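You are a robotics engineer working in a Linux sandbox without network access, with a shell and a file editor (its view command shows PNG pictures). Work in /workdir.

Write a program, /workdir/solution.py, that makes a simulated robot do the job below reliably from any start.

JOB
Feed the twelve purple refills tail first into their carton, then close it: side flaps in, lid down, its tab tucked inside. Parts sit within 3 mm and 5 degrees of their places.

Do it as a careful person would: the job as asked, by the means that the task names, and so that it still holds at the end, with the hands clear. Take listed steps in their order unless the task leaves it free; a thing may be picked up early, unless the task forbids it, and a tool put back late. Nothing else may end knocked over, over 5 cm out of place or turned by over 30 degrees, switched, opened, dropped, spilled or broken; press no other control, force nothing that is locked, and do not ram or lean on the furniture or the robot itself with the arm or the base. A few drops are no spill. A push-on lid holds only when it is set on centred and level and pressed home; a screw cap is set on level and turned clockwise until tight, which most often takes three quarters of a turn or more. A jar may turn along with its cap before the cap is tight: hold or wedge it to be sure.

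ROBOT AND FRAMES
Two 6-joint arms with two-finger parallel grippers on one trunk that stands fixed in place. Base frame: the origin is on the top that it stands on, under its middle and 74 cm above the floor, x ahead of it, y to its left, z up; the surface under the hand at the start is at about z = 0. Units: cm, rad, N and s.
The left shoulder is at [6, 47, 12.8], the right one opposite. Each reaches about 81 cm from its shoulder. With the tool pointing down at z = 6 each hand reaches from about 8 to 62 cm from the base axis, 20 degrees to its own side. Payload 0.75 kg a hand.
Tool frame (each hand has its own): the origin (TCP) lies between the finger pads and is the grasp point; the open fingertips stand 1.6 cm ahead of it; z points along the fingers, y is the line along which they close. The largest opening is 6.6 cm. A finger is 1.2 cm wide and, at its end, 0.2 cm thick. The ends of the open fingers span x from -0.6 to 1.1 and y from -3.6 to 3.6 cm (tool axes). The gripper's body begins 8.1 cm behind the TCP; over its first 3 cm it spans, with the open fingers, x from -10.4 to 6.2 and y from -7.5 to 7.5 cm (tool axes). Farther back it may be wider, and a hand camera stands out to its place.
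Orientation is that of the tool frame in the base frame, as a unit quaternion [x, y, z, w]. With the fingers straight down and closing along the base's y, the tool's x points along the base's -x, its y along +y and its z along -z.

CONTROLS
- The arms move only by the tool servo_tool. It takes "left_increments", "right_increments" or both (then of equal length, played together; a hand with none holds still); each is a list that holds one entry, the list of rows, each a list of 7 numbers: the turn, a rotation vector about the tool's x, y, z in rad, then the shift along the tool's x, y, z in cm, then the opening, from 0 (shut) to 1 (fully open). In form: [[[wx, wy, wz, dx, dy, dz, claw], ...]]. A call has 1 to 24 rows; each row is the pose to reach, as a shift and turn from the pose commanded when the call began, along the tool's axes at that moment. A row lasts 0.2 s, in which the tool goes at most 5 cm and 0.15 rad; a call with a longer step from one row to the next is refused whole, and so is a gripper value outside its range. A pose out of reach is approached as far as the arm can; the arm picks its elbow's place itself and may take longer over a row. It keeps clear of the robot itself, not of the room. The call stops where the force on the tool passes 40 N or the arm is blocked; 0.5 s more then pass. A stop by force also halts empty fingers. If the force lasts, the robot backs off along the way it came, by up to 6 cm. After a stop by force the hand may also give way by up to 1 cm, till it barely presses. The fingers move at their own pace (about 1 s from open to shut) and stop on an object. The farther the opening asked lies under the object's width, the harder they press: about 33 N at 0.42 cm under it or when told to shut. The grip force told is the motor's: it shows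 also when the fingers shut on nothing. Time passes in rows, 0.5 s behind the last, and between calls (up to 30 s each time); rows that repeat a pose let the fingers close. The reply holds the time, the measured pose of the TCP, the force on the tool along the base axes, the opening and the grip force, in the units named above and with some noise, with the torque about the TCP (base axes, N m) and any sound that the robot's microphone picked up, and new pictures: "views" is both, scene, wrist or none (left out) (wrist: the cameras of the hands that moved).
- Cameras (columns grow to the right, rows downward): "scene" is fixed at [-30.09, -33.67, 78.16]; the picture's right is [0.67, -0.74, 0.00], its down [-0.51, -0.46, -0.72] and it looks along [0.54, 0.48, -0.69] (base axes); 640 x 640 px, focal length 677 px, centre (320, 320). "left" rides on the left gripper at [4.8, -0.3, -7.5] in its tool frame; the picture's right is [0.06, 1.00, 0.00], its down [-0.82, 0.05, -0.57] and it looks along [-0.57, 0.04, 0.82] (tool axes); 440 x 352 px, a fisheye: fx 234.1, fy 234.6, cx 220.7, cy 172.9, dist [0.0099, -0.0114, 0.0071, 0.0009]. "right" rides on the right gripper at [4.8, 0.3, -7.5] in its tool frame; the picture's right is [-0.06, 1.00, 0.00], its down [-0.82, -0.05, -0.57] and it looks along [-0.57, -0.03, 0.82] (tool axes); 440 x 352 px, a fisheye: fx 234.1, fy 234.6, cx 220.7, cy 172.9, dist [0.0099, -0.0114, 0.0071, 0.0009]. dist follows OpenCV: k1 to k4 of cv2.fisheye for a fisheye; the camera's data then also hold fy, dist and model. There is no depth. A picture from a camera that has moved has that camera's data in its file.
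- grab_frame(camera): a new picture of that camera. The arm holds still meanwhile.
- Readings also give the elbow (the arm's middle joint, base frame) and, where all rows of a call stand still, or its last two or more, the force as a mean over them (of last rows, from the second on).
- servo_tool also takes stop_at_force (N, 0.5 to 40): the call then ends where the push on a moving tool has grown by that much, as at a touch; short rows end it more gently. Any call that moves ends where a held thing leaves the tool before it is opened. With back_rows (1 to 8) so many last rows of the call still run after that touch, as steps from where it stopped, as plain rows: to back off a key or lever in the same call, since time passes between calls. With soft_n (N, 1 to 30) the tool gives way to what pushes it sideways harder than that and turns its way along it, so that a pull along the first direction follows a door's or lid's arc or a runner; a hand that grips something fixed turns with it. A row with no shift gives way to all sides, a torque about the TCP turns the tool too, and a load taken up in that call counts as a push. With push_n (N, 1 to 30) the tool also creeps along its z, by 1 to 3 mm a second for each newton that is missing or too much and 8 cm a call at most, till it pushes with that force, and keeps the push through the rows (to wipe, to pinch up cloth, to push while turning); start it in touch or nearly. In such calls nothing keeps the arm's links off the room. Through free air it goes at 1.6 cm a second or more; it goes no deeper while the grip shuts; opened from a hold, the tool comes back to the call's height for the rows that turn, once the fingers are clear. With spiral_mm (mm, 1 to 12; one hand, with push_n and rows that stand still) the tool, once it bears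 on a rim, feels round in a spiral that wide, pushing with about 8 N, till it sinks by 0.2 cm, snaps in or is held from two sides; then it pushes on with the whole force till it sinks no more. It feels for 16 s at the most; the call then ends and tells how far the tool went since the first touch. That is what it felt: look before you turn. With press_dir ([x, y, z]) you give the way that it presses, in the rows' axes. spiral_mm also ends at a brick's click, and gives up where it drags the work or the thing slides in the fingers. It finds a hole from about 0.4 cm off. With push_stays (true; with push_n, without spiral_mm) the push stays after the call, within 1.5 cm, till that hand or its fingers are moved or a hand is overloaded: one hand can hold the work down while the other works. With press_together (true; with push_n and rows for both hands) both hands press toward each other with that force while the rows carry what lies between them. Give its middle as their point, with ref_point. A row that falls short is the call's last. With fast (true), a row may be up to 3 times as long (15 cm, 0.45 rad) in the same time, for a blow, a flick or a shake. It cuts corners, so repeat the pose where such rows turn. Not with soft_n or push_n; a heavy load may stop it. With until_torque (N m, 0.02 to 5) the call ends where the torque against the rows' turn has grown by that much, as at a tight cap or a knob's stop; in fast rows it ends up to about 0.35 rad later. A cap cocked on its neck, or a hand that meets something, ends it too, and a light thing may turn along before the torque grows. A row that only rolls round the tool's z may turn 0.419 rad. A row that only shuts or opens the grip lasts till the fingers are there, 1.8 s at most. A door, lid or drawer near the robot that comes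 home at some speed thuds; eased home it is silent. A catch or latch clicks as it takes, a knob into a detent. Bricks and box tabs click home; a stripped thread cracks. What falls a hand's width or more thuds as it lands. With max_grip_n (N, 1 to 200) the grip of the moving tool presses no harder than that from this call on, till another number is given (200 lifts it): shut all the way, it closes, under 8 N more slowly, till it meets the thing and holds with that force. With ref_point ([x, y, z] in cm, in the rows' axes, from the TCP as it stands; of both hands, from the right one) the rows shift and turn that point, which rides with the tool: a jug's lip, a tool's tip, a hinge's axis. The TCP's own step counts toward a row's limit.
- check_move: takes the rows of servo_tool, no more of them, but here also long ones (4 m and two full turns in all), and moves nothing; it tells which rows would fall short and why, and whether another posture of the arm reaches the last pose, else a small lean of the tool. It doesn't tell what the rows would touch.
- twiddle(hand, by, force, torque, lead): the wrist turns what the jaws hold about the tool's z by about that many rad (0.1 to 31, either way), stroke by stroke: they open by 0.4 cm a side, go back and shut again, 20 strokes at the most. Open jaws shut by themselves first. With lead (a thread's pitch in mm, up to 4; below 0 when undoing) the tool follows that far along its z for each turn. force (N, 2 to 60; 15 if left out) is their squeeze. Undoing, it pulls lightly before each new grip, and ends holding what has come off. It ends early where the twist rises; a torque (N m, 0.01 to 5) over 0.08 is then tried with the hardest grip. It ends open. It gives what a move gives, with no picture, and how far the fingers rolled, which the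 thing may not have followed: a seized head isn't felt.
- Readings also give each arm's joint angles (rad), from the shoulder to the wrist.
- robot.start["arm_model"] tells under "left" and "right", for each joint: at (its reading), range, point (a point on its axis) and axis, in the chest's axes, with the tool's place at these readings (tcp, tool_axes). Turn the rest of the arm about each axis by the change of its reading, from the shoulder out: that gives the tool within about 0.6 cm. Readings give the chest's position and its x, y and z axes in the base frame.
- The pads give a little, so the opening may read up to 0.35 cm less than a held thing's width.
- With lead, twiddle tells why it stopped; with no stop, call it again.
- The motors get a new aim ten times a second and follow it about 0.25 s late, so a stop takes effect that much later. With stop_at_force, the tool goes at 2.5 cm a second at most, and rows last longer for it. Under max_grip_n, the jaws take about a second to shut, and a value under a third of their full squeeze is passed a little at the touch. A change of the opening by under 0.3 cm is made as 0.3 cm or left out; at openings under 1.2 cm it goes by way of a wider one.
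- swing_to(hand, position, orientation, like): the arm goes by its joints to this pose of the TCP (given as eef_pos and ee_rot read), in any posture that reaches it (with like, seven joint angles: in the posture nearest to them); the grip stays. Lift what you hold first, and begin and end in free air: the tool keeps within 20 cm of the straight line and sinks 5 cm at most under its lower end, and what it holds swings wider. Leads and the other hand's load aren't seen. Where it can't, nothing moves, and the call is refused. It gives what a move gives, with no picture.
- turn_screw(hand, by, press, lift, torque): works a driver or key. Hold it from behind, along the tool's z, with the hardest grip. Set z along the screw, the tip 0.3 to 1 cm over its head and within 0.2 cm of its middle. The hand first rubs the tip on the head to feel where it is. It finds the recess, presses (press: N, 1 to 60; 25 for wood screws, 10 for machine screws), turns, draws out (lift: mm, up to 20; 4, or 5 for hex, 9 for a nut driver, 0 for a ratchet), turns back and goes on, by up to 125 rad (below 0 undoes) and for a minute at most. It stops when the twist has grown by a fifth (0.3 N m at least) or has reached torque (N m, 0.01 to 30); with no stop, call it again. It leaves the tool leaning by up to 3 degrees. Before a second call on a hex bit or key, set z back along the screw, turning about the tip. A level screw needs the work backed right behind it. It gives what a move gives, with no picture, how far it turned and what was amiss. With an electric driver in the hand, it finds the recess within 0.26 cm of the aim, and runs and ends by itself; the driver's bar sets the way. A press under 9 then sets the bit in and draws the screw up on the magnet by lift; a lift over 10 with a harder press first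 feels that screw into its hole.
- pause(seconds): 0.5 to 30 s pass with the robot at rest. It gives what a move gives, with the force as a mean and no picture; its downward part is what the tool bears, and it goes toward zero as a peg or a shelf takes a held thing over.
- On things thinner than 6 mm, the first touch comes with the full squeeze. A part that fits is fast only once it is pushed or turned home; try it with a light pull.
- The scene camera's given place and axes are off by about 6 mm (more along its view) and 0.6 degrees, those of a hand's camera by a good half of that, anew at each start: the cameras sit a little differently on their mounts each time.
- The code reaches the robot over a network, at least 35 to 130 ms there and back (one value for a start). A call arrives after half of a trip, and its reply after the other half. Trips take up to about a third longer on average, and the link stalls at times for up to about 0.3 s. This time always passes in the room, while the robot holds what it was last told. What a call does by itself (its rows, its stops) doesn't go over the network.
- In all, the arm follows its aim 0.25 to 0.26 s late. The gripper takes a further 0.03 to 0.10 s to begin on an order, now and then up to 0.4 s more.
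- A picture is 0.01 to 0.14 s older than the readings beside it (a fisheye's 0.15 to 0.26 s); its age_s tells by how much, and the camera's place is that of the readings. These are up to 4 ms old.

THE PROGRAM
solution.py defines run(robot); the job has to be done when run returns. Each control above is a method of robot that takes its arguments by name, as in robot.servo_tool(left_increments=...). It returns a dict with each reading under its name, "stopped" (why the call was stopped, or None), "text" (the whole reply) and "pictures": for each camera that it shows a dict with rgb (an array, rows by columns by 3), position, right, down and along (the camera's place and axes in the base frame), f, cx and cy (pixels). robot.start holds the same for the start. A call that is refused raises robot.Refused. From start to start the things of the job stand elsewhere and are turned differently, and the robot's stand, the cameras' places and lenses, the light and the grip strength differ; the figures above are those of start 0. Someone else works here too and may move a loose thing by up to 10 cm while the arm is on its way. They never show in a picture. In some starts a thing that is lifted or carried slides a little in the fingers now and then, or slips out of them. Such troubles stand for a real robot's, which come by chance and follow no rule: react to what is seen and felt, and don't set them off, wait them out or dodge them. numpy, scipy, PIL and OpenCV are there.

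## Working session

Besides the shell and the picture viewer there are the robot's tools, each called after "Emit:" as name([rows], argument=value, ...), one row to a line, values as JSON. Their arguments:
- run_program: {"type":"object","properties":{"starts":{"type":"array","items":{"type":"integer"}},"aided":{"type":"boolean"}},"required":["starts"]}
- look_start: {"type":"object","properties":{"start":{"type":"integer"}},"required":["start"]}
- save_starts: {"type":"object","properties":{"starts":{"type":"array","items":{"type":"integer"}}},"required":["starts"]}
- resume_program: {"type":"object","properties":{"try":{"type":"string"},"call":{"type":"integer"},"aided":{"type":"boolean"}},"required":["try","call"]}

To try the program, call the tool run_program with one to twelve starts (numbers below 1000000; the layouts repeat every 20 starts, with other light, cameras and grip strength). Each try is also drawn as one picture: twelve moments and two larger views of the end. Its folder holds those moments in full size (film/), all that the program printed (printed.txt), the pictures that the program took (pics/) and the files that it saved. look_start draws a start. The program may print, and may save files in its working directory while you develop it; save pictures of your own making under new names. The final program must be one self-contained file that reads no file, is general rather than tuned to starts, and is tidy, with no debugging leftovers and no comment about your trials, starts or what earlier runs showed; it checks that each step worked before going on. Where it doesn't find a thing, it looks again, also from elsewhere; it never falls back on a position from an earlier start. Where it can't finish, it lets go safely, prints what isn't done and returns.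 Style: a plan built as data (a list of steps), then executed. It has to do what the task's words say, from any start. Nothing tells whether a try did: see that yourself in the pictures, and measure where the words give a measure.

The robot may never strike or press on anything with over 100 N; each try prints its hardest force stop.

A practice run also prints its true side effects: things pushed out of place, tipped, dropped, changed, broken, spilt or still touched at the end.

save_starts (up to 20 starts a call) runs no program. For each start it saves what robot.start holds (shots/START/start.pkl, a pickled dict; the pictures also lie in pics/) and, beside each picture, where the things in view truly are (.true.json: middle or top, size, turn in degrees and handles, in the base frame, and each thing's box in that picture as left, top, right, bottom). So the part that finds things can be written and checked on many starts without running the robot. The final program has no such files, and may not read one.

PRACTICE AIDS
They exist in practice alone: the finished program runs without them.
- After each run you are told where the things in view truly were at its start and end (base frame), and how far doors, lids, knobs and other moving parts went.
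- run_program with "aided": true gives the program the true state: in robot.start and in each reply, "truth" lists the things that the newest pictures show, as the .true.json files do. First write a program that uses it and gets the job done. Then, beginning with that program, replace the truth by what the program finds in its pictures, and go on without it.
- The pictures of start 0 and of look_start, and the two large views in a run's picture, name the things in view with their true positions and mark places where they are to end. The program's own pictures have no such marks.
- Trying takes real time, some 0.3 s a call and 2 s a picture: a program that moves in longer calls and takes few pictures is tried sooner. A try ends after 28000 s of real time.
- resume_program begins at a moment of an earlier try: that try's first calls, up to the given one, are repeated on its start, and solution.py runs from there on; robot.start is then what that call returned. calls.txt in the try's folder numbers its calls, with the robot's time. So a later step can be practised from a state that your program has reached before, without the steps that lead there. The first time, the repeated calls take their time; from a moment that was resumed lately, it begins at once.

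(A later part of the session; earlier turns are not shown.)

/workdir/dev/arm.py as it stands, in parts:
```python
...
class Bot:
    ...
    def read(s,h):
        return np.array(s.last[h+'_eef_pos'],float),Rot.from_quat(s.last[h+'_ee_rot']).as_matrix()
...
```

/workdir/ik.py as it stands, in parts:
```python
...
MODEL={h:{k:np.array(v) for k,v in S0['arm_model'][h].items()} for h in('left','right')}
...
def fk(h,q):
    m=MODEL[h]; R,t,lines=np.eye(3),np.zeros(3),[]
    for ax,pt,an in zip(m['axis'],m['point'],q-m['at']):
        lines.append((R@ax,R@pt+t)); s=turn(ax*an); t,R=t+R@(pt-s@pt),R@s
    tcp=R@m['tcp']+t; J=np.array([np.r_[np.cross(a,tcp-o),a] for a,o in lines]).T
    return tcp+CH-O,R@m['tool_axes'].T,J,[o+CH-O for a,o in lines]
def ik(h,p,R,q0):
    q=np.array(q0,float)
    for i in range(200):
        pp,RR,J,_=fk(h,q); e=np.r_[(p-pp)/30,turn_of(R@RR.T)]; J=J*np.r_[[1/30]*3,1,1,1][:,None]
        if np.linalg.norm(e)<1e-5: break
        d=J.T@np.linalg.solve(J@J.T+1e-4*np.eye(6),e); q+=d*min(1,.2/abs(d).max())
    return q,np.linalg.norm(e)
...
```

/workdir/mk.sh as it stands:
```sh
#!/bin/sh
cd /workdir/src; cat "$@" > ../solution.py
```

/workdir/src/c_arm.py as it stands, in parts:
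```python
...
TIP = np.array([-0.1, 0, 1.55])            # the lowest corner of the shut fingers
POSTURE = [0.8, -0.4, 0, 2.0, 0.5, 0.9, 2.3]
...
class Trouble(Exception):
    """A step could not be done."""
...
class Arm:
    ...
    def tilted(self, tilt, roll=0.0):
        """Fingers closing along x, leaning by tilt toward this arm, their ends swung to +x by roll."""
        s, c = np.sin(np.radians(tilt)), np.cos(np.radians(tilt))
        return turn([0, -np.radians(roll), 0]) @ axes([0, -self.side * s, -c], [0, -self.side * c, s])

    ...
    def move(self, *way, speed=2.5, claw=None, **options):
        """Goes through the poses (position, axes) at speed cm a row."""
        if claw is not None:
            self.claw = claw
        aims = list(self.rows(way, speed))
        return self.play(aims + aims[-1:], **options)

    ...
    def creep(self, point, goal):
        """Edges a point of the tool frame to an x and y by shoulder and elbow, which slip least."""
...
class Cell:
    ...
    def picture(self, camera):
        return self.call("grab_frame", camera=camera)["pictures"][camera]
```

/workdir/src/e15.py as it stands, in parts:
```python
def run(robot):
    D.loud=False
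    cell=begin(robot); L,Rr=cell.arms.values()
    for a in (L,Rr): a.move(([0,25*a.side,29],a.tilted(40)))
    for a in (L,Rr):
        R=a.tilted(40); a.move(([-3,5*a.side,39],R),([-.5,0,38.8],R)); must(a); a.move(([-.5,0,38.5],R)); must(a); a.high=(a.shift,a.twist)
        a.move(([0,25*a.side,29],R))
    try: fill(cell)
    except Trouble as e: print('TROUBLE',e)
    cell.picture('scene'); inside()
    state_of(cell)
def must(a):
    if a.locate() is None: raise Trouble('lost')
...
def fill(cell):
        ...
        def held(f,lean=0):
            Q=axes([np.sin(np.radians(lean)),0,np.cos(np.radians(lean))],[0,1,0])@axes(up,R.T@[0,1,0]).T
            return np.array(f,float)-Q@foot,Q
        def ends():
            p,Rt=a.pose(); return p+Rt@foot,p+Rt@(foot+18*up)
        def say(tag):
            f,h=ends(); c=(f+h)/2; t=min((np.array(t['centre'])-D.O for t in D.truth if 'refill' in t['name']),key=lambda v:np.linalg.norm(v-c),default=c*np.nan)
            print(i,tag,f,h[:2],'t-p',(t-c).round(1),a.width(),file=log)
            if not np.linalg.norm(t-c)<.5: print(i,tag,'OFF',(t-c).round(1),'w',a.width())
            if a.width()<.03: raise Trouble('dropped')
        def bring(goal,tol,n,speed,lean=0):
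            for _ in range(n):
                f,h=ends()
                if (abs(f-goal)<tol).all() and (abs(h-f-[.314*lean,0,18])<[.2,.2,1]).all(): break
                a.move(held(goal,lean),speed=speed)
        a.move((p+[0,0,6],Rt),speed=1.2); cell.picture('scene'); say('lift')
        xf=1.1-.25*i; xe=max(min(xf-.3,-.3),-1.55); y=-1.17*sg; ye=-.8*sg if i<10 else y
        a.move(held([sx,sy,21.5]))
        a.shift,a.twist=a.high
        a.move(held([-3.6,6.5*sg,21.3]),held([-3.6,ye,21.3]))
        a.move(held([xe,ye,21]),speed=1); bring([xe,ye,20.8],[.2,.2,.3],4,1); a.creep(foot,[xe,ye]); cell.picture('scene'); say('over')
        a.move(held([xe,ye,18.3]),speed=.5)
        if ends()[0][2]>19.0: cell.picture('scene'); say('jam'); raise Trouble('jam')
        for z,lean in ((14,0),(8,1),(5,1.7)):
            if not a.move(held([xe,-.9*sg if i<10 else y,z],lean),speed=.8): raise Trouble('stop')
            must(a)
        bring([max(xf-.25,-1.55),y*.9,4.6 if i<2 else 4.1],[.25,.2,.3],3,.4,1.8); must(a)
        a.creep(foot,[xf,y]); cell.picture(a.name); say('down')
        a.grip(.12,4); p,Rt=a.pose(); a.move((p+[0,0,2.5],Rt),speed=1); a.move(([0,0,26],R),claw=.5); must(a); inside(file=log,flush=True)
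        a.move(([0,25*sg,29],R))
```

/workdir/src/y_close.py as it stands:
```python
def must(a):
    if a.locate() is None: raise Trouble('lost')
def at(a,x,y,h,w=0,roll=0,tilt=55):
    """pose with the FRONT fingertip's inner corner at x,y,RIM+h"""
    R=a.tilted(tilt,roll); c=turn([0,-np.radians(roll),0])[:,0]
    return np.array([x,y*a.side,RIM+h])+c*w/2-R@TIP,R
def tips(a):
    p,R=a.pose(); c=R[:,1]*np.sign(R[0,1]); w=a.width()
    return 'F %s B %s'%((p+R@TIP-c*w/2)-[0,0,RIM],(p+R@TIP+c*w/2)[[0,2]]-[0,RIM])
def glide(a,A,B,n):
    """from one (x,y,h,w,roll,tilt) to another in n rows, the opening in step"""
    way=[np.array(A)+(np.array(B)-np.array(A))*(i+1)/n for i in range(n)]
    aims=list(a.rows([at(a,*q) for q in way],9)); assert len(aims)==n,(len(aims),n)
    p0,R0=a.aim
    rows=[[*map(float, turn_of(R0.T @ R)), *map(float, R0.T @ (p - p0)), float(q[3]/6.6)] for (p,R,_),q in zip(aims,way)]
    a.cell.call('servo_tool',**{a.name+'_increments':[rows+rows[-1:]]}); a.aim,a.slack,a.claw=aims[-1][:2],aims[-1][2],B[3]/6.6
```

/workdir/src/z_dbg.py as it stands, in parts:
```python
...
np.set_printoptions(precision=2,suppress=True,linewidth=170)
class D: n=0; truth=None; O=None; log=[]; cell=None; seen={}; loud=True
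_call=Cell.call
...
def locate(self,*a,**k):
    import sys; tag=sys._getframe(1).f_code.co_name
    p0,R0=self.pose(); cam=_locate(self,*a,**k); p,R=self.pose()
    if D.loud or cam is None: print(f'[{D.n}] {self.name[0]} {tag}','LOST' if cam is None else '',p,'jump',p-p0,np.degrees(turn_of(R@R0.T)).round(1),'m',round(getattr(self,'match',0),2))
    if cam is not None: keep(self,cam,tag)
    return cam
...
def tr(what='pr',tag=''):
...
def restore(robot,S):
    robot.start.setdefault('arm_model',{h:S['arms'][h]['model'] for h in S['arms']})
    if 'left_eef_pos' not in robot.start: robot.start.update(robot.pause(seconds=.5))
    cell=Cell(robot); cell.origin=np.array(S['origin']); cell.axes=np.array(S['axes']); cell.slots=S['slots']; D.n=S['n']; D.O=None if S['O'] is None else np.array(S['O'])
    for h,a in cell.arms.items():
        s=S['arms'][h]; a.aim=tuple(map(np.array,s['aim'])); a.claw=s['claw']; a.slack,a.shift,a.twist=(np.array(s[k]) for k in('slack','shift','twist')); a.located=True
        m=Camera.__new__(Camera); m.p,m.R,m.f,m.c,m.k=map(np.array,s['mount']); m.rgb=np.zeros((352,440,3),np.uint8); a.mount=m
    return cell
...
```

```bash
cd /workdir && python3 - <<'E'
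s=open('src/e15.py').read()
a=s.index("        xf=1.1-.25*i");b=s.index("        a.creep(foot,[xf,y])")
s=s[:a]+'''        xf=1.0-.24*i; xe=-.3-.09*i; y=-1.17*sg; ye=-.8*sg
        a.move(held([sx,sy,21.8]))
        a.shift,a.twist=a.high
        a.move(held([-3.6,6.5*sg,21.6]),held([-3.6,ye,21.6]))
        a.move(held([xe,ye,21.3]),speed=1); bring([xe,ye,20.9],[.2,.25,.6],5,1); cell.picture('scene'); say('over')
        a.move(held([xe,ye,18.3]),speed=.5)
        if ends()[0][2]>19.0: a.move(held(ends()[0]-[0,0,.8]),speed=.5)
        if ends()[0][2]>19.1: cell.picture('scene'); say('jam'); raise Trouble('jam')
        xl=max(min(xf-.3,xe),-1.6)
        for z,lean,t in ((14,0,.3),(8,1,.8),(5.2,1.7,1)):
            if not a.move(held([xe+t*(xl-xe),-.95*sg,z],lean),speed=.8): raise Trouble('stop')
            must(a)
        bring([max(xf-.25,-1.6),y*.87,4.6 if i<2 else 4.1],[.25,.2,.3],3,.4,1.8); must(a)
'''+s[b:]
s=s.replace("D.loud=False","D.loud=False; D.keep=False")
open('src/e15.py','w').write(s)
s=open('src/z_dbg.py').read()
s=s.replace("if cam is not None: keep","if cam is not None and D.keep: keep").replace("loud=True","loud=True; keep=True")
open('src/z_dbg.py','w').write(s)
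E
./mk.sh a_geo.py b_board.py c_arm.py z_dbg.py e15.py
```

```text
(no output)
```

Emit:
run_program(starts=[0,7,3], aided=true)

```text
start 0: the program ran to its end; ended at 532 s after 452 calls; force stops 0; side effects: none; picture: runs/022_start0/film.png
truly, at the start (base frame, cm): purple ink refill middle [14.8, 14.0, 10.3], turned 180.0 degrees; purple ink refill middle [22.8, 14.0, 10.3], turned 180.0 degrees; purple ink refill middle [14.8, 18.5, 10.3], turned 180.0 degrees; purple ink refill middle [22.8, 18.5, 10.3], turned 180.0 degrees; purple ink refill middle [14.8, 23.0, 10.3], turned 180.0 degrees; purple ink refill middle [22.8, 23.0, 10.3], turned 180.0 degrees; purple ink refill middle [14.8, -13.0, 10.3], turned 180.0 degrees; purple ink refill middle [22.8, -13.0, 10.3], turned 180.0 degrees; purple ink refill middle [14.8, -17.5, 10.3], turned 180.0 degrees; purple ink refill middle [22.8, -17.5, 10.3], turned 180.0 degrees; purple ink refill middle [14.8, -22.0, 10.3], turned 180.0 degrees; purple ink refill middle [22.8, -22.0, 10.3], turned 180.0 degrees; purple ink carton tuck tab middle [23.4, 0.5, 24.1], turned to 12.0 degrees (shut 100.0, open 0.0); purple ink carton lid middle [22.0, 0.5, 21.7], turned to 122.0 degrees (shut 0.0, open 150.0); purple ink carton right flap middle [19.0, -2.7, 21.0], turned to 118.0 degrees (shut 0.0, open 140.0); purple ink carton left flap middle [19.0, 3.6, 21.1], turned to 112.0 degrees (shut 0.0, open 140.0)
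truly, at the end (base frame, cm): purple ink refill middle [18.4, -0.3, 10.5], turned 179.0 degrees; purple ink refill middle [17.9, -0.7, 10.5], turned -178.0 degrees; purple ink refill middle [19.8, -0.5, 10.5], turned 180.0 degrees; purple ink refill middle [19.0, -0.7, 10.5], turned 176.0 degrees; purple ink refill middle [20.8, -0.7, 10.5], turned 178.0 degrees; purple ink refill middle [20.3, -0.7, 10.5], turned 179.0 degrees; purple ink refill middle [18.0, 1.8, 10.5], turned -180.0 degrees; purple ink refill middle [17.5, 1.7, 10.5], turned -179.0 degrees; purple ink refill middle [19.4, 1.6, 10.5], turned -179.0 degrees; purple ink refill middle [18.8, 1.8, 10.5], turned 179.0 degrees; purple ink refill middle [20.6, 1.8, 10.5], turned 180.0 degrees; purple ink refill middle [20.1, 1.8, 10.5], turned 180.0 degrees; purple ink carton right flap middle [19.0, -2.6, 21.0], turned to 118.1 degrees (shut 0.0, open 140.0); purple ink carton left flap middle [19.0, 3.6, 21.1], turned to 112.0 degrees (shut 0.0, open 140.0); purple ink carton tuck tab middle [23.3, 0.5, 24.2], turned to 12.0 degrees (shut 100.0, open 0.0); purple ink carton lid middle [22.0, 0.5, 21.7], turned to 120.3 degrees (shut 0.0, open 150.0)
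truly, parts that move: purple ink carton tuck tab turns from 100 (shut) to 0 (open) degrees: 12 at the start, 12 to 12 on the way, 12 at the end; purple ink carton lid turns from 0 (shut) to 150 (open) degrees: 122 at the start, 120.3 to 122 on the way, 120.3 at the end; purple ink carton right flap turns from 0 (shut) to 140 (open) degrees: 118 at the start, 118 to 118.1 on the way, 118.1 at the end; purple ink carton left flap turns from 0 (shut) to 140 (open) degrees: 112 at the start, 112 to 112 on the way, 112 at the end
5 down OFF [-0.2  0.3  0.5] w 0.1
[452] (2.0 -1.2|90) (1.5 -1.2|89) (1.0 -1.0|88) (0.2 -1.2|88) (-0.4 -0.8|88) (-0.9 -1.2|87) (1.8 1.3|89) (1.3 1.3|88) (0.6 1.1|88) (0.0 1.3|88) (-0.8 1.3|88) (-1.3 1.2|87)

start 7: the program ran to its end; ended at 516 s after 436 calls; force stops 0; side effects: dozen refill is still touched; dozen refill does not stay where it was left; picture: runs/022_start7/film.png
truly, at the start (base frame, cm): purple ink refill middle [14.8, 9.0, 10.3], turned 180.0 degrees; purple ink refill middle [22.8, 9.0, 10.3], turned 180.0 degrees; purple ink refill middle [14.8, 13.5, 10.3], turned 180.0 degrees; purple ink refill middle [22.8, 13.5, 10.3], turned 180.0 degrees; purple ink refill middle [14.8, 18.0, 10.3], turned 180.0 degrees; purple ink refill middle [22.8, 18.0, 10.3], turned 180.0 degrees; purple ink refill middle [14.8, -18.0, 10.3], turned 180.0 degrees; purple ink refill middle [22.8, -18.0, 10.3], turned 180.0 degrees; purple ink refill middle [14.8, -22.5, 10.3], turned 180.0 degrees; purple ink refill middle [22.8, -22.5, 10.3], turned 180.0 degrees; purple ink refill middle [14.8, -27.0, 10.3], turned 180.0 degrees; purple ink refill middle [22.8, -27.0, 10.3], turned 180.0 degrees; purple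 ink carton tuck tab middle [23.4, -4.5, 24.1], turned to 12.0 degrees (shut 100.0, open 0.0); purple ink carton lid middle [22.0, -4.5, 21.7], turned to 122.0 degrees (shut 0.0, open 150.0); purple ink carton left flap middle [19.0, -1.4, 21.1], turned to 112.0 degrees (shut 0.0, open 140.0); purple ink refill carton middle [18.8, -4.5, 10.7], turned -90.0 degrees
truly, at the end (base frame, cm): purple ink refill middle [18.5, -5.8, 10.5], turned -175.0 degrees; purple ink refill middle [17.9, -5.6, 10.5], turned -168.0 degrees; purple ink refill middle [19.7, -5.8, 10.5], turned -174.0 degrees; purple ink refill middle [19.2, -5.8, 10.5], turned -175.0 degrees; purple ink refill middle [20.2, -5.8, 10.5], turned -171.0 degrees; purple ink refill middle [18.4, -3.4, 10.5], turned 176.0 degrees; purple ink refill middle [17.5, -3.1, 27.2], turned -97.0 degrees; purple ink refill middle [19.5, -3.3, 10.5], turned -176.0 degrees; purple ink refill middle [18.9, -3.5, 10.5], turned -180.0 degrees; purple ink refill middle [20.5, -3.3, 10.5], turned -173.0 degrees; purple ink refill middle [20.0, -3.3, 10.5], turned -175.0 degrees; purple ink carton tuck tab middle [23.3, -4.4, 24.2], turned to 12.0 degrees (shut 100.0, open 0.0); purple ink carton lid middle [22.0, -4.4, 21.7], turned to 119.7 degrees (shut 0.0, open 150.0); purple ink carton left flap middle [19.0, -1.4, 21.0], turned to 112.1 degrees (shut 0.0, open 140.0); purple ink carton right flap middle [19.0, -7.6, 21.0], turned to 118.1 degrees (shut 0.0, open 140.0); purple ink refill carton middle [18.8, -4.5, 10.7], turned -90.0 degrees
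truly, parts that move: purple ink carton tuck tab turns from 100 (shut) to 0 (open) degrees: 12 at the start, 12 to 12 on the way, 12 at the end; purple ink carton lid turns from 0 (shut) to 150 (open) degrees: 122 at the start, 119.7 to 122 on the way, 119.7 at the end; purple ink carton left flap turns from 0 (shut) to 140 (open) degrees: 112 at the start, 112 to 112.1 on the way, 112.1 at the end; purple ink carton right flap turns from 0 (shut) to 140 (open) degrees: 118 at the start, 118 to 118.1 on the way, 118.1 at the end
4 down OFF [-0.  -0.4  0.5] w 0.07
11 jam OFF [ 0.1 -0.  -0.8] w 0.1
TROUBLE jam
[436] (1.4 -1.3|87) (0.9 -1.3|86) (0.4 -1.3|85) (-0.3 -1.3|85) (-0.9 -1.1|85) (1.7 1.2|88) (1.2 1.2|87) (0.7 1.2|86) (0.1 1.0|85) (-0.4 1.1|85) (-1.3 1.4|90)

start 3: the program ran to its end; ended at 502 s after 444 calls; force stops 0; side effects: dozen refill is still touched; picture: runs/022_start3/film.png
truly, at the start (base frame, cm): purple ink refill middle [14.8, 14.0, 10.3], turned 180.0 degrees; purple ink refill middle [22.8, 14.0, 10.3], turned 180.0 degrees; purple ink refill middle [14.8, 18.5, 10.3], turned 180.0 degrees; purple ink refill middle [22.8, 18.5, 10.3], turned 180.0 degrees; purple ink refill middle [14.8, 23.0, 10.3], turned 180.0 degrees; purple ink refill middle [22.8, 23.0, 10.3], turned 180.0 degrees; purple ink refill middle [14.8, -13.0, 10.3], turned 180.0 degrees; purple ink refill middle [22.8, -13.0, 10.3], turned 180.0 degrees; purple ink refill middle [14.8, -17.5, 10.3], turned 180.0 degrees; purple ink refill middle [22.8, -17.5, 10.3], turned 180.0 degrees; purple ink refill middle [14.8, -22.0, 10.3], turned 180.0 degrees; purple ink refill middle [22.8, -22.0, 10.3], turned 180.0 degrees; purple ink carton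 tuck tab middle [23.4, 0.5, 24.1], turned to 12.0 degrees (shut 100.0, open 0.0); purple ink carton right flap middle [19.0, -2.7, 21.0], turned to 118.0 degrees (shut 0.0, open 140.0); purple ink carton lid middle [22.0, 0.5, 21.7], turned to 122.0 degrees (shut 0.0, open 150.0); purple ink carton left flap middle [19.0, 3.6, 21.1], turned to 112.0 degrees (shut 0.0, open 140.0)
truly, at the end (base frame, cm): purple ink refill middle [18.1, -0.5, 10.5], turned -96.0 degrees; purple ink refill middle [17.5, -0.7, 10.4], turned -114.0 degrees; purple ink refill middle [19.5, -0.4, 10.5], turned -56.0 degrees; purple ink refill middle [18.7, -0.5, 10.5], turned -56.0 degrees; purple ink refill middle [20.8, -0.3, 10.5], turned -56.0 degrees; purple ink refill middle [20.1, -0.7, 10.5], turned -56.0 degrees; purple ink refill middle [17.7, 1.6, 10.4], turned -73.0 degrees; purple ink refill middle [17.4, 1.8, 28.4], turned -5.0 degrees; purple ink refill middle [19.1, 1.6, 10.5], turned -56.0 degrees; purple ink refill middle [18.4, 1.8, 10.5], turned -86.0 degrees; purple ink refill middle [20.5, 1.8, 10.5], turned -56.0 degrees; purple ink refill middle [19.9, 1.8, 10.5], turned -56.0 degrees; purple ink carton tuck tab middle [23.3, 0.6, 24.2], turned to 12.0 degrees (shut 100.0, open 0.0); purple ink carton lid middle [22.0, 0.6, 21.7], turned to 119.8 degrees (shut 0.0, open 150.0); purple ink carton left flap middle [19.0, 3.6, 21.0], turned to 111.8 degrees (shut 0.0, open 140.0); purple ink carton right flap middle [19.0, -2.6, 21.0], turned to 118.1 degrees (shut 0.0, open 140.0)
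truly, parts that move: purple ink carton tuck tab turns from 100 (shut) to 0 (open) degrees: 12 at the start, 12 to 12 on the way, 12 at the end; purple ink carton right flap turns from 0 (shut) to 140 (open) degrees: 118 at the start, 118 to 118.1 on the way, 118.1 at the end; purple ink carton lid turns from 0 (shut) to 150 (open) degrees: 122 at the start, 119.8 to 122 on the way, 119.8 at the end; purple ink carton left flap turns from 0 (shut) to 140 (open) degrees: 112 at the start, 111.8 to 112 on the way, 111.8 at the end
1 over OFF [-0.4  0.1 -0.3] w 0.09
2 over OFF [ 0.2 -0.1 -0.4] w 0.06
7 over OFF [-0.4  0.1 -0.6] w 0.06
7 down OFF [-0.1 -0.2 -0.5] w 0.06
9 over OFF [-0.4 -0.  -0.3] w 0.09
11 over OFF [-0.5  0.1 -0.2] w 0.09
11 jam OFF [-0.5 -0.2 -0.3] w 0.09
TROUBLE jam
[444] (2.0 -0.8|90) (1.3 -1.2|90) (0.7 -0.9|90) (-0.1 -1.0|90) (-0.7 -1.0|90) (-1.3 -1.2|90) (1.7 1.3|90) (1.1 1.3|90) (0.3 1.1|90) (-0.4 1.3|90) (-1.1 1.1|90) (-1.4 1.3|90)
```

```bash
cd /workdir && grep -e '^\[' -e down runs/022_start3/log.txt | cut -c1-170; grep -e over runs/022_start7/log.txt | cut -c1-170
```

```text
0 down [ 0.99 -1.24  5.07] [ 1.3  -1.08] t-p [ 0.1 -0.1  0. ] 0.12
[57] (1.6 -0.8|86)
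1 down [0.72 1.23 4.79] [1.25 1.01] t-p [0.  0.1 0.1] 0.09
[90] (1.7 -0.7|86) (1.3 1.3|86)
2 down [ 0.47 -1.15  3.99] [ 1.05 -1.1 ] t-p [ 0.  -0.1 -0.1] 0.06
[132] (1.8 -0.8|87) (1.1 -1.1|86) (1.4 1.2|87)
3 down [0.21 1.2  4.33] [0.77 1.13] t-p [ 0.  -0.2 -0.2] 0.12
[165] (1.8 -0.8|87) (1.1 -1.1|86) (1.4 1.2|87) (0.8 1.1|86)
4 down [ 0.05 -1.1   4.26] [ 0.48 -0.86] t-p [ 0.  -0.1 -0.2] 0.06
[199] (1.8 -0.9|87) (1.1 -1.1|86) (0.5 -0.9|85) (1.4 1.2|87) (0.8 1.1|86)
5 down [-0.25  1.14  4.16] [0.47 1.23] t-p [-0.  -0.3 -0.2] 0.09
[237] (1.8 -0.9|88) (1.2 -1.2|87) (0.5 -1.0|87) (1.4 1.2|87) (0.8 1.1|87) (0.1 0.9|87)
6 down [-0.44 -1.11  4.05] [ 0.1  -1.16] t-p [ 0.1  0.2 -0.1] 0.12
[272] (1.9 -0.9|89) (1.3 -1.2|88) (0.7 -1.0|88) (-0.1 -1.1|88) (1.6 1.2|89) (1.0 1.1|88) (0.3 1.0|88)
7 down [-0.62  1.21  4.28] [-0.18  1.04] t-p [-0.1 -0.2 -0.5] 0.06
[316] (1.9 -0.8|89) (1.2 -1.1|88) (0.7 -0.9|88) (-0.1 -1.0|88) (1.6 1.3|89) (1.0 1.2|88) (0.3 1.1|88) (-0.4 1.3|88)
8 down [-0.97 -1.11  4.13] [-0.44 -1.38] t-p [ 0.   0.3 -0.1] 0.12
[347] (1.9 -0.8|89) (1.2 -1.1|88) (0.7 -0.9|88) (-0.1 -1.0|88) (-0.7 -0.9|87) (1.6 1.3|89) (1.0 1.2|88) (0.3 1.1|88) (-0.4 1.3|88)
9 down [-1.16  1.13  4.01] [-0.48  1.36] t-p [-0.2 -0.2 -0.2] 0.09
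[388] (1.9 -0.8|89) (1.3 -1.1|89) (0.8 -0.9|88) (0.0 -1.0|88) (-0.7 -0.9|88) (1.7 1.3|89) (1.1 1.2|88) (0.4 1.1|88) (-0.3 1.3|88) (-1.0 0.9|88)
10 down [-1.4  -1.18  3.88] [-0.75 -1.24] t-p [-0.  0.  0.] 0.06
[427] (2.0 -0.9|90) (1.4 -1.3|90) (0.9 -1.0|89) (0.1 -1.1|89) (-0.5 -1.1|89) (-1.4 -1.3|90) (1.8 1.2|90) (1.2 1.2|89) (0.5 1.0|89) (-0.2 1.2|89) (-0.9 1.0|89)
0 over [-0.15 -0.83 20.95] [-0.22 -0.82] t-p [-0.2 -0.2 -0.1] 0.07
1 over [-0.56  0.81 21.35] [-0.41  0.79] t-p [-0.   0.2 -0.1] 0.1
2 over [-0.51 -0.95 20.78] [-0.42 -0.97] t-p [-0.2 -0.1 -0.1] 0.07
3 over [-0.5   0.74 20.84] [-0.58  0.76] t-p [ 0.  0. -0.] 0.1
4 over [-0.79 -0.91 21.3 ] [-0.73 -1.01] t-p [-0.2 -0.2 -0.2] 0.07
5 over [-0.64  0.95 21.1 ] [-0.66  0.86] t-p [ 0.1  0.1 -0.1] 0.1
6 over [-0.93 -0.7  21.17] [-0.92 -0.72] t-p [-0.3  0.  -0.2] 0.1
7 over [-0.88  0.74 21.23] [-0.77  0.79] t-p [ 0.  0. -0.] 0.07
8 over [-1.17 -0.97 21.29] [-1.07 -1.01] t-p [-0.3 -0.1 -0.2] 0.1
9 over [-1.31  0.78 21.36] [-1.18  0.77] t-p [-0.1  0.  -0.2] 0.1
10 over [-1.06 -0.58 20.91] [-1.11 -0.66] t-p [-0.2 -0.2 -0.2] 0.07
11 over [-1.43  0.83 21.23] [-1.27  0.87] t-p [-0.  0. -0.] 0.1
```

```bash
cd /workdir && cat > t23.py <<'E'
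exec(open('/workdir/ik.py').read().split("if __name__")[0])
print(MODEL['right']['range'].round(2).tolist())
for y0 in (-5,0,5):
  for tilt,roll in [(68,0),(68,15),(68,30),(75,0),(75,15),(75,30),(60,15)]:
    R=tilted(-1,tilt,roll); p=np.array([0,y0-1,20.3])-R@TIP; q=np.array(POSTURE)
    for t in np.linspace(.05,1,20): q,e=ik('right',p,tilted(-1,40+(tilt-40)*min(1,2*t),roll*max(0,2*t-1)),q)
    J=fk('right',q)[2]*np.r_[[1/30]*3,1,1,1][:,None]
    print(y0,tilt,roll,q,round(e,4),np.linalg.svd(J[:,[0,1,3,4,5,6]])[1][-1].round(2))
E
python3 t23.py
cat > st.sh <<'E'
#!/bin/sh
# st.sh run call -> src/s_state.py
sed 's/^STATE [0-9]* /S=/' /workdir/runs/$1/state_$2.txt > /workdir/src/s_state.py
E
chmod +x st.sh; ./st.sh 022_start0 452
cat > src/e16.py <<'E'
def run(robot):
    cell=restore(robot,S); L,Rr=cell.arms.values()
    for a in (L,Rr):
        a.move(([0,14*a.side,27],a.tilted(68)),claw=1); must(a)
    for a in (L,Rr):
        for y,h,roll in ((9,4,0),(6,3,0),(6,2,15),(4,4.5,15)):
            a.move(at(a,-2.5,y,h,6.6,roll,68)); must(a)
        a.move(([0,14*a.side,27],a.tilted(68)))
    cell.picture('scene'); tr('p')
E
./mk.sh a_geo.py b_board.py c_arm.py z_dbg.py y_close.py s_state.py e16.py
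```

```text
[[-3.05, 3.05], [-1.82, 1.22], [0.0, 0.0], [0.03, 3.11], [-3.05, 3.05], [-1.83, 2.2], [-3.05, 3.05]]
-5 68 0 [ 1.04 -0.23  0.    2.32  1.72  0.5   1.18] 0.0 0.17
-5 68 15 [ 1.11 -0.26  0.    2.36  1.95  0.36  0.75] 0.0 0.12
-5 68 30 [ 1.19 -0.27  0.    2.4   2.47  0.28  0.03] 0.0 0.09
-5 75 0 [ 1.02 -0.2   0.    2.39  2.06  0.61  0.84] 0.0 0.2
-5 75 15 [ 1.07 -0.22  0.    2.42  2.23  0.54  0.45] 0.0 0.17
-5 75 30 [ 1.12 -0.22  0.    2.45  2.47  0.51 -0.01] 0.0 0.16
-5 60 15 [ 1.16 -0.27  0.    2.27  1.21  0.24  1.51] 0.0 0.09
0 68 0 [ 1.12 -0.09  0.    2.17  1.78  0.42  1.16] 0.0 0.15
0 68 15 [ 1.19 -0.11  0.    2.2   2.07  0.29  0.67] 0.0 0.1
0 68 30 [ 1.25 -0.11  0.    2.24  2.68  0.25 -0.15] 0.0 0.09
0 75 0 [ 1.11 -0.06  0.    2.24  2.15  0.54  0.79] 0.0 0.19
0 75 15 [ 1.16 -0.08  0.    2.26  2.35  0.48  0.37] 0.0 0.17
0 75 30 [ 1.2  -0.08  0.    2.29  2.61  0.47 -0.11] 0.0 0.16
0 60 15 [ 1.23 -0.12  0.    2.12  1.13  0.19  1.62] 0.0 0.07
5 68 0 [1.19 0.05 0.   2.   1.77 0.36 1.21] 0.0 0.13
5 68 15 [1.25 0.04 0.   2.04 2.1  0.24 0.67] 0.0 0.09
5 68 30 [ 1.3   0.03  0.    2.07  2.82  0.21 -0.27] 0.0 0.08
5 75 0 [1.18 0.07 0.   2.07 2.2  0.48 0.78] 0.0 0.17
5 75 15 [1.22 0.06 0.   2.1  2.42 0.42 0.33] 0.0 0.16
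5 75 30 [ 1.26  0.06  0.    2.12  2.7   0.42 -0.17] 0.0 0.16
5 60 15 [1.28 0.03 0.   1.95 0.9  0.16 1.88] 0.0 0.06
```

Emit:
resume_program(try="022_start0", call=452, aided=true)

```text
start 0: the program ran to its end; ended at 550 s after 23 calls; force stops 0; side effects: none; picture: runs/023_start0/film.png
truly, at the start (base frame, cm): purple ink refill middle [14.8, 14.0, 10.3], turned 180.0 degrees; purple ink refill middle [22.8, 14.0, 10.3], turned 180.0 degrees; purple ink refill middle [14.8, 18.5, 10.3], turned 180.0 degrees; purple ink refill middle [22.8, 18.5, 10.3], turned 180.0 degrees; purple ink refill middle [14.8, 23.0, 10.3], turned 180.0 degrees; purple ink refill middle [22.8, 23.0, 10.3], turned 180.0 degrees; purple ink refill middle [14.8, -13.0, 10.3], turned 180.0 degrees; purple ink refill middle [22.8, -13.0, 10.3], turned 180.0 degrees; purple ink refill middle [14.8, -17.5, 10.3], turned 180.0 degrees; purple ink refill middle [22.8, -17.5, 10.3], turned 180.0 degrees; purple ink refill middle [14.8, -22.0, 10.3], turned 180.0 degrees; purple ink refill middle [22.8, -22.0, 10.3], turned 180.0 degrees; purple ink carton tuck tab middle [23.4, 0.5, 24.1], turned to 12.0 degrees (shut 100.0, open 0.0); purple ink carton lid middle [22.0, 0.5, 21.7], turned to 122.0 degrees (shut 0.0, open 150.0); purple ink carton right flap middle [19.0, -2.7, 21.0], turned to 118.0 degrees (shut 0.0, open 140.0); purple ink carton left flap middle [19.0, 3.6, 21.1], turned to 112.0 degrees (shut 0.0, open 140.0)
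truly, at the end (base frame, cm): purple ink refill middle [18.4, -0.3, 10.5], turned 179.0 degrees; purple ink refill middle [17.9, -0.7, 10.5], turned -178.0 degrees; purple ink refill middle [19.8, -0.5, 10.5], turned 180.0 degrees; purple ink refill middle [19.0, -0.7, 10.5], turned 176.0 degrees; purple ink refill middle [20.8, -0.7, 10.5], turned 178.0 degrees; purple ink refill middle [20.3, -0.7, 10.5], turned 179.0 degrees; purple ink refill middle [18.0, 1.8, 10.5], turned -180.0 degrees; purple ink refill middle [17.5, 1.7, 10.5], turned -179.0 degrees; purple ink refill middle [19.4, 1.6, 10.5], turned -179.0 degrees; purple ink refill middle [18.8, 1.8, 10.5], turned 179.0 degrees; purple ink refill middle [20.6, 1.8, 10.5], turned 180.0 degrees; purple ink refill middle [20.1, 1.8, 10.5], turned 180.0 degrees; purple ink carton right flap middle [19.0, -2.6, 21.0], turned to 118.1 degrees (shut 0.0, open 140.0); purple ink carton left flap middle [19.0, 3.6, 21.1], turned to 112.0 degrees (shut 0.0, open 140.0); purple ink carton tuck tab middle [23.3, 0.5, 24.2], turned to 12.0 degrees (shut 100.0, open 0.0); purple ink carton lid middle [22.0, 0.5, 21.7], turned to 120.3 degrees (shut 0.0, open 150.0)
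truly, parts that move: purple ink carton tuck tab turns from 100 (shut) to 0 (open) degrees: 12 at the start, 12 to 12 on the way, 12 at the end; purple ink carton lid turns from 0 (shut) to 150 (open) degrees: 122 at the start, 120.3 to 122 on the way, 120.3 at the end; purple ink carton right flap turns from 0 (shut) to 140 (open) degrees: 118 at the start, 118 to 118.1 on the way, 118.1 at the end; purple ink carton left flap turns from 0 (shut) to 140 (open) degrees: 112 at the start, 112 to 112 on the way, 112 at the end
[454] l must  [-0.25 14.02 26.01] jump [-0.42  0.15 -0.66] [2.1 0.5 0. ] m 0.95
[456] r must  [  0.18 -14.37  25.98] jump [ 0.02 -0.42 -0.6 ] [-2.1  0.6 -0.1] m 0.97
[458] l must  [ 0.48 10.37 24.57] jump [-0.36 -0.09 -0.  ] [-0.3 -0.2 -0.3] m 0.97
[460] l must  [ 0.68  7.41 23.88] jump [-0.07  0.02  0.05] [-0.3  0.1 -0.1] m 0.99
[462] l must  [ 0.61  7.22 24.04] jump [ 0.03 -0.12  0.19] [ 0.1 -0.1 -0. ] m 0.97
[464] l must  [ 0.72  5.33 25.65] jump [ 0.12 -0.02  0.05] [-0.3 -0.1  0.2] m 0.99
[467] r must  [  0.77 -10.63  24.6 ] jump [-0.13  0.02 -0.01] [-0.1  0.1  0.3] m 0.99
[469] r must  [ 0.82 -7.27 23.79] jump [-0.04  0.01  0.01] [0.  0.  0.1] m 0.99
[471] r must  [ 0.58 -7.36 23.98] jump [ 0.04 -0.03  0.07] [ 0.1  0.  -0. ] m 0.99
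[473] r must  [ 0.59 -5.44 25.99] jump [0.07 0.05 0.14] [ 0.5 -0.  -0.1] m 0.99
[475]    {'hinge': [2.1, 0.0, 20.1], 'left flap': 112.0, 'lid': 120.3, 'right flap': 118.1, 'tuck tab': 12.0}
```

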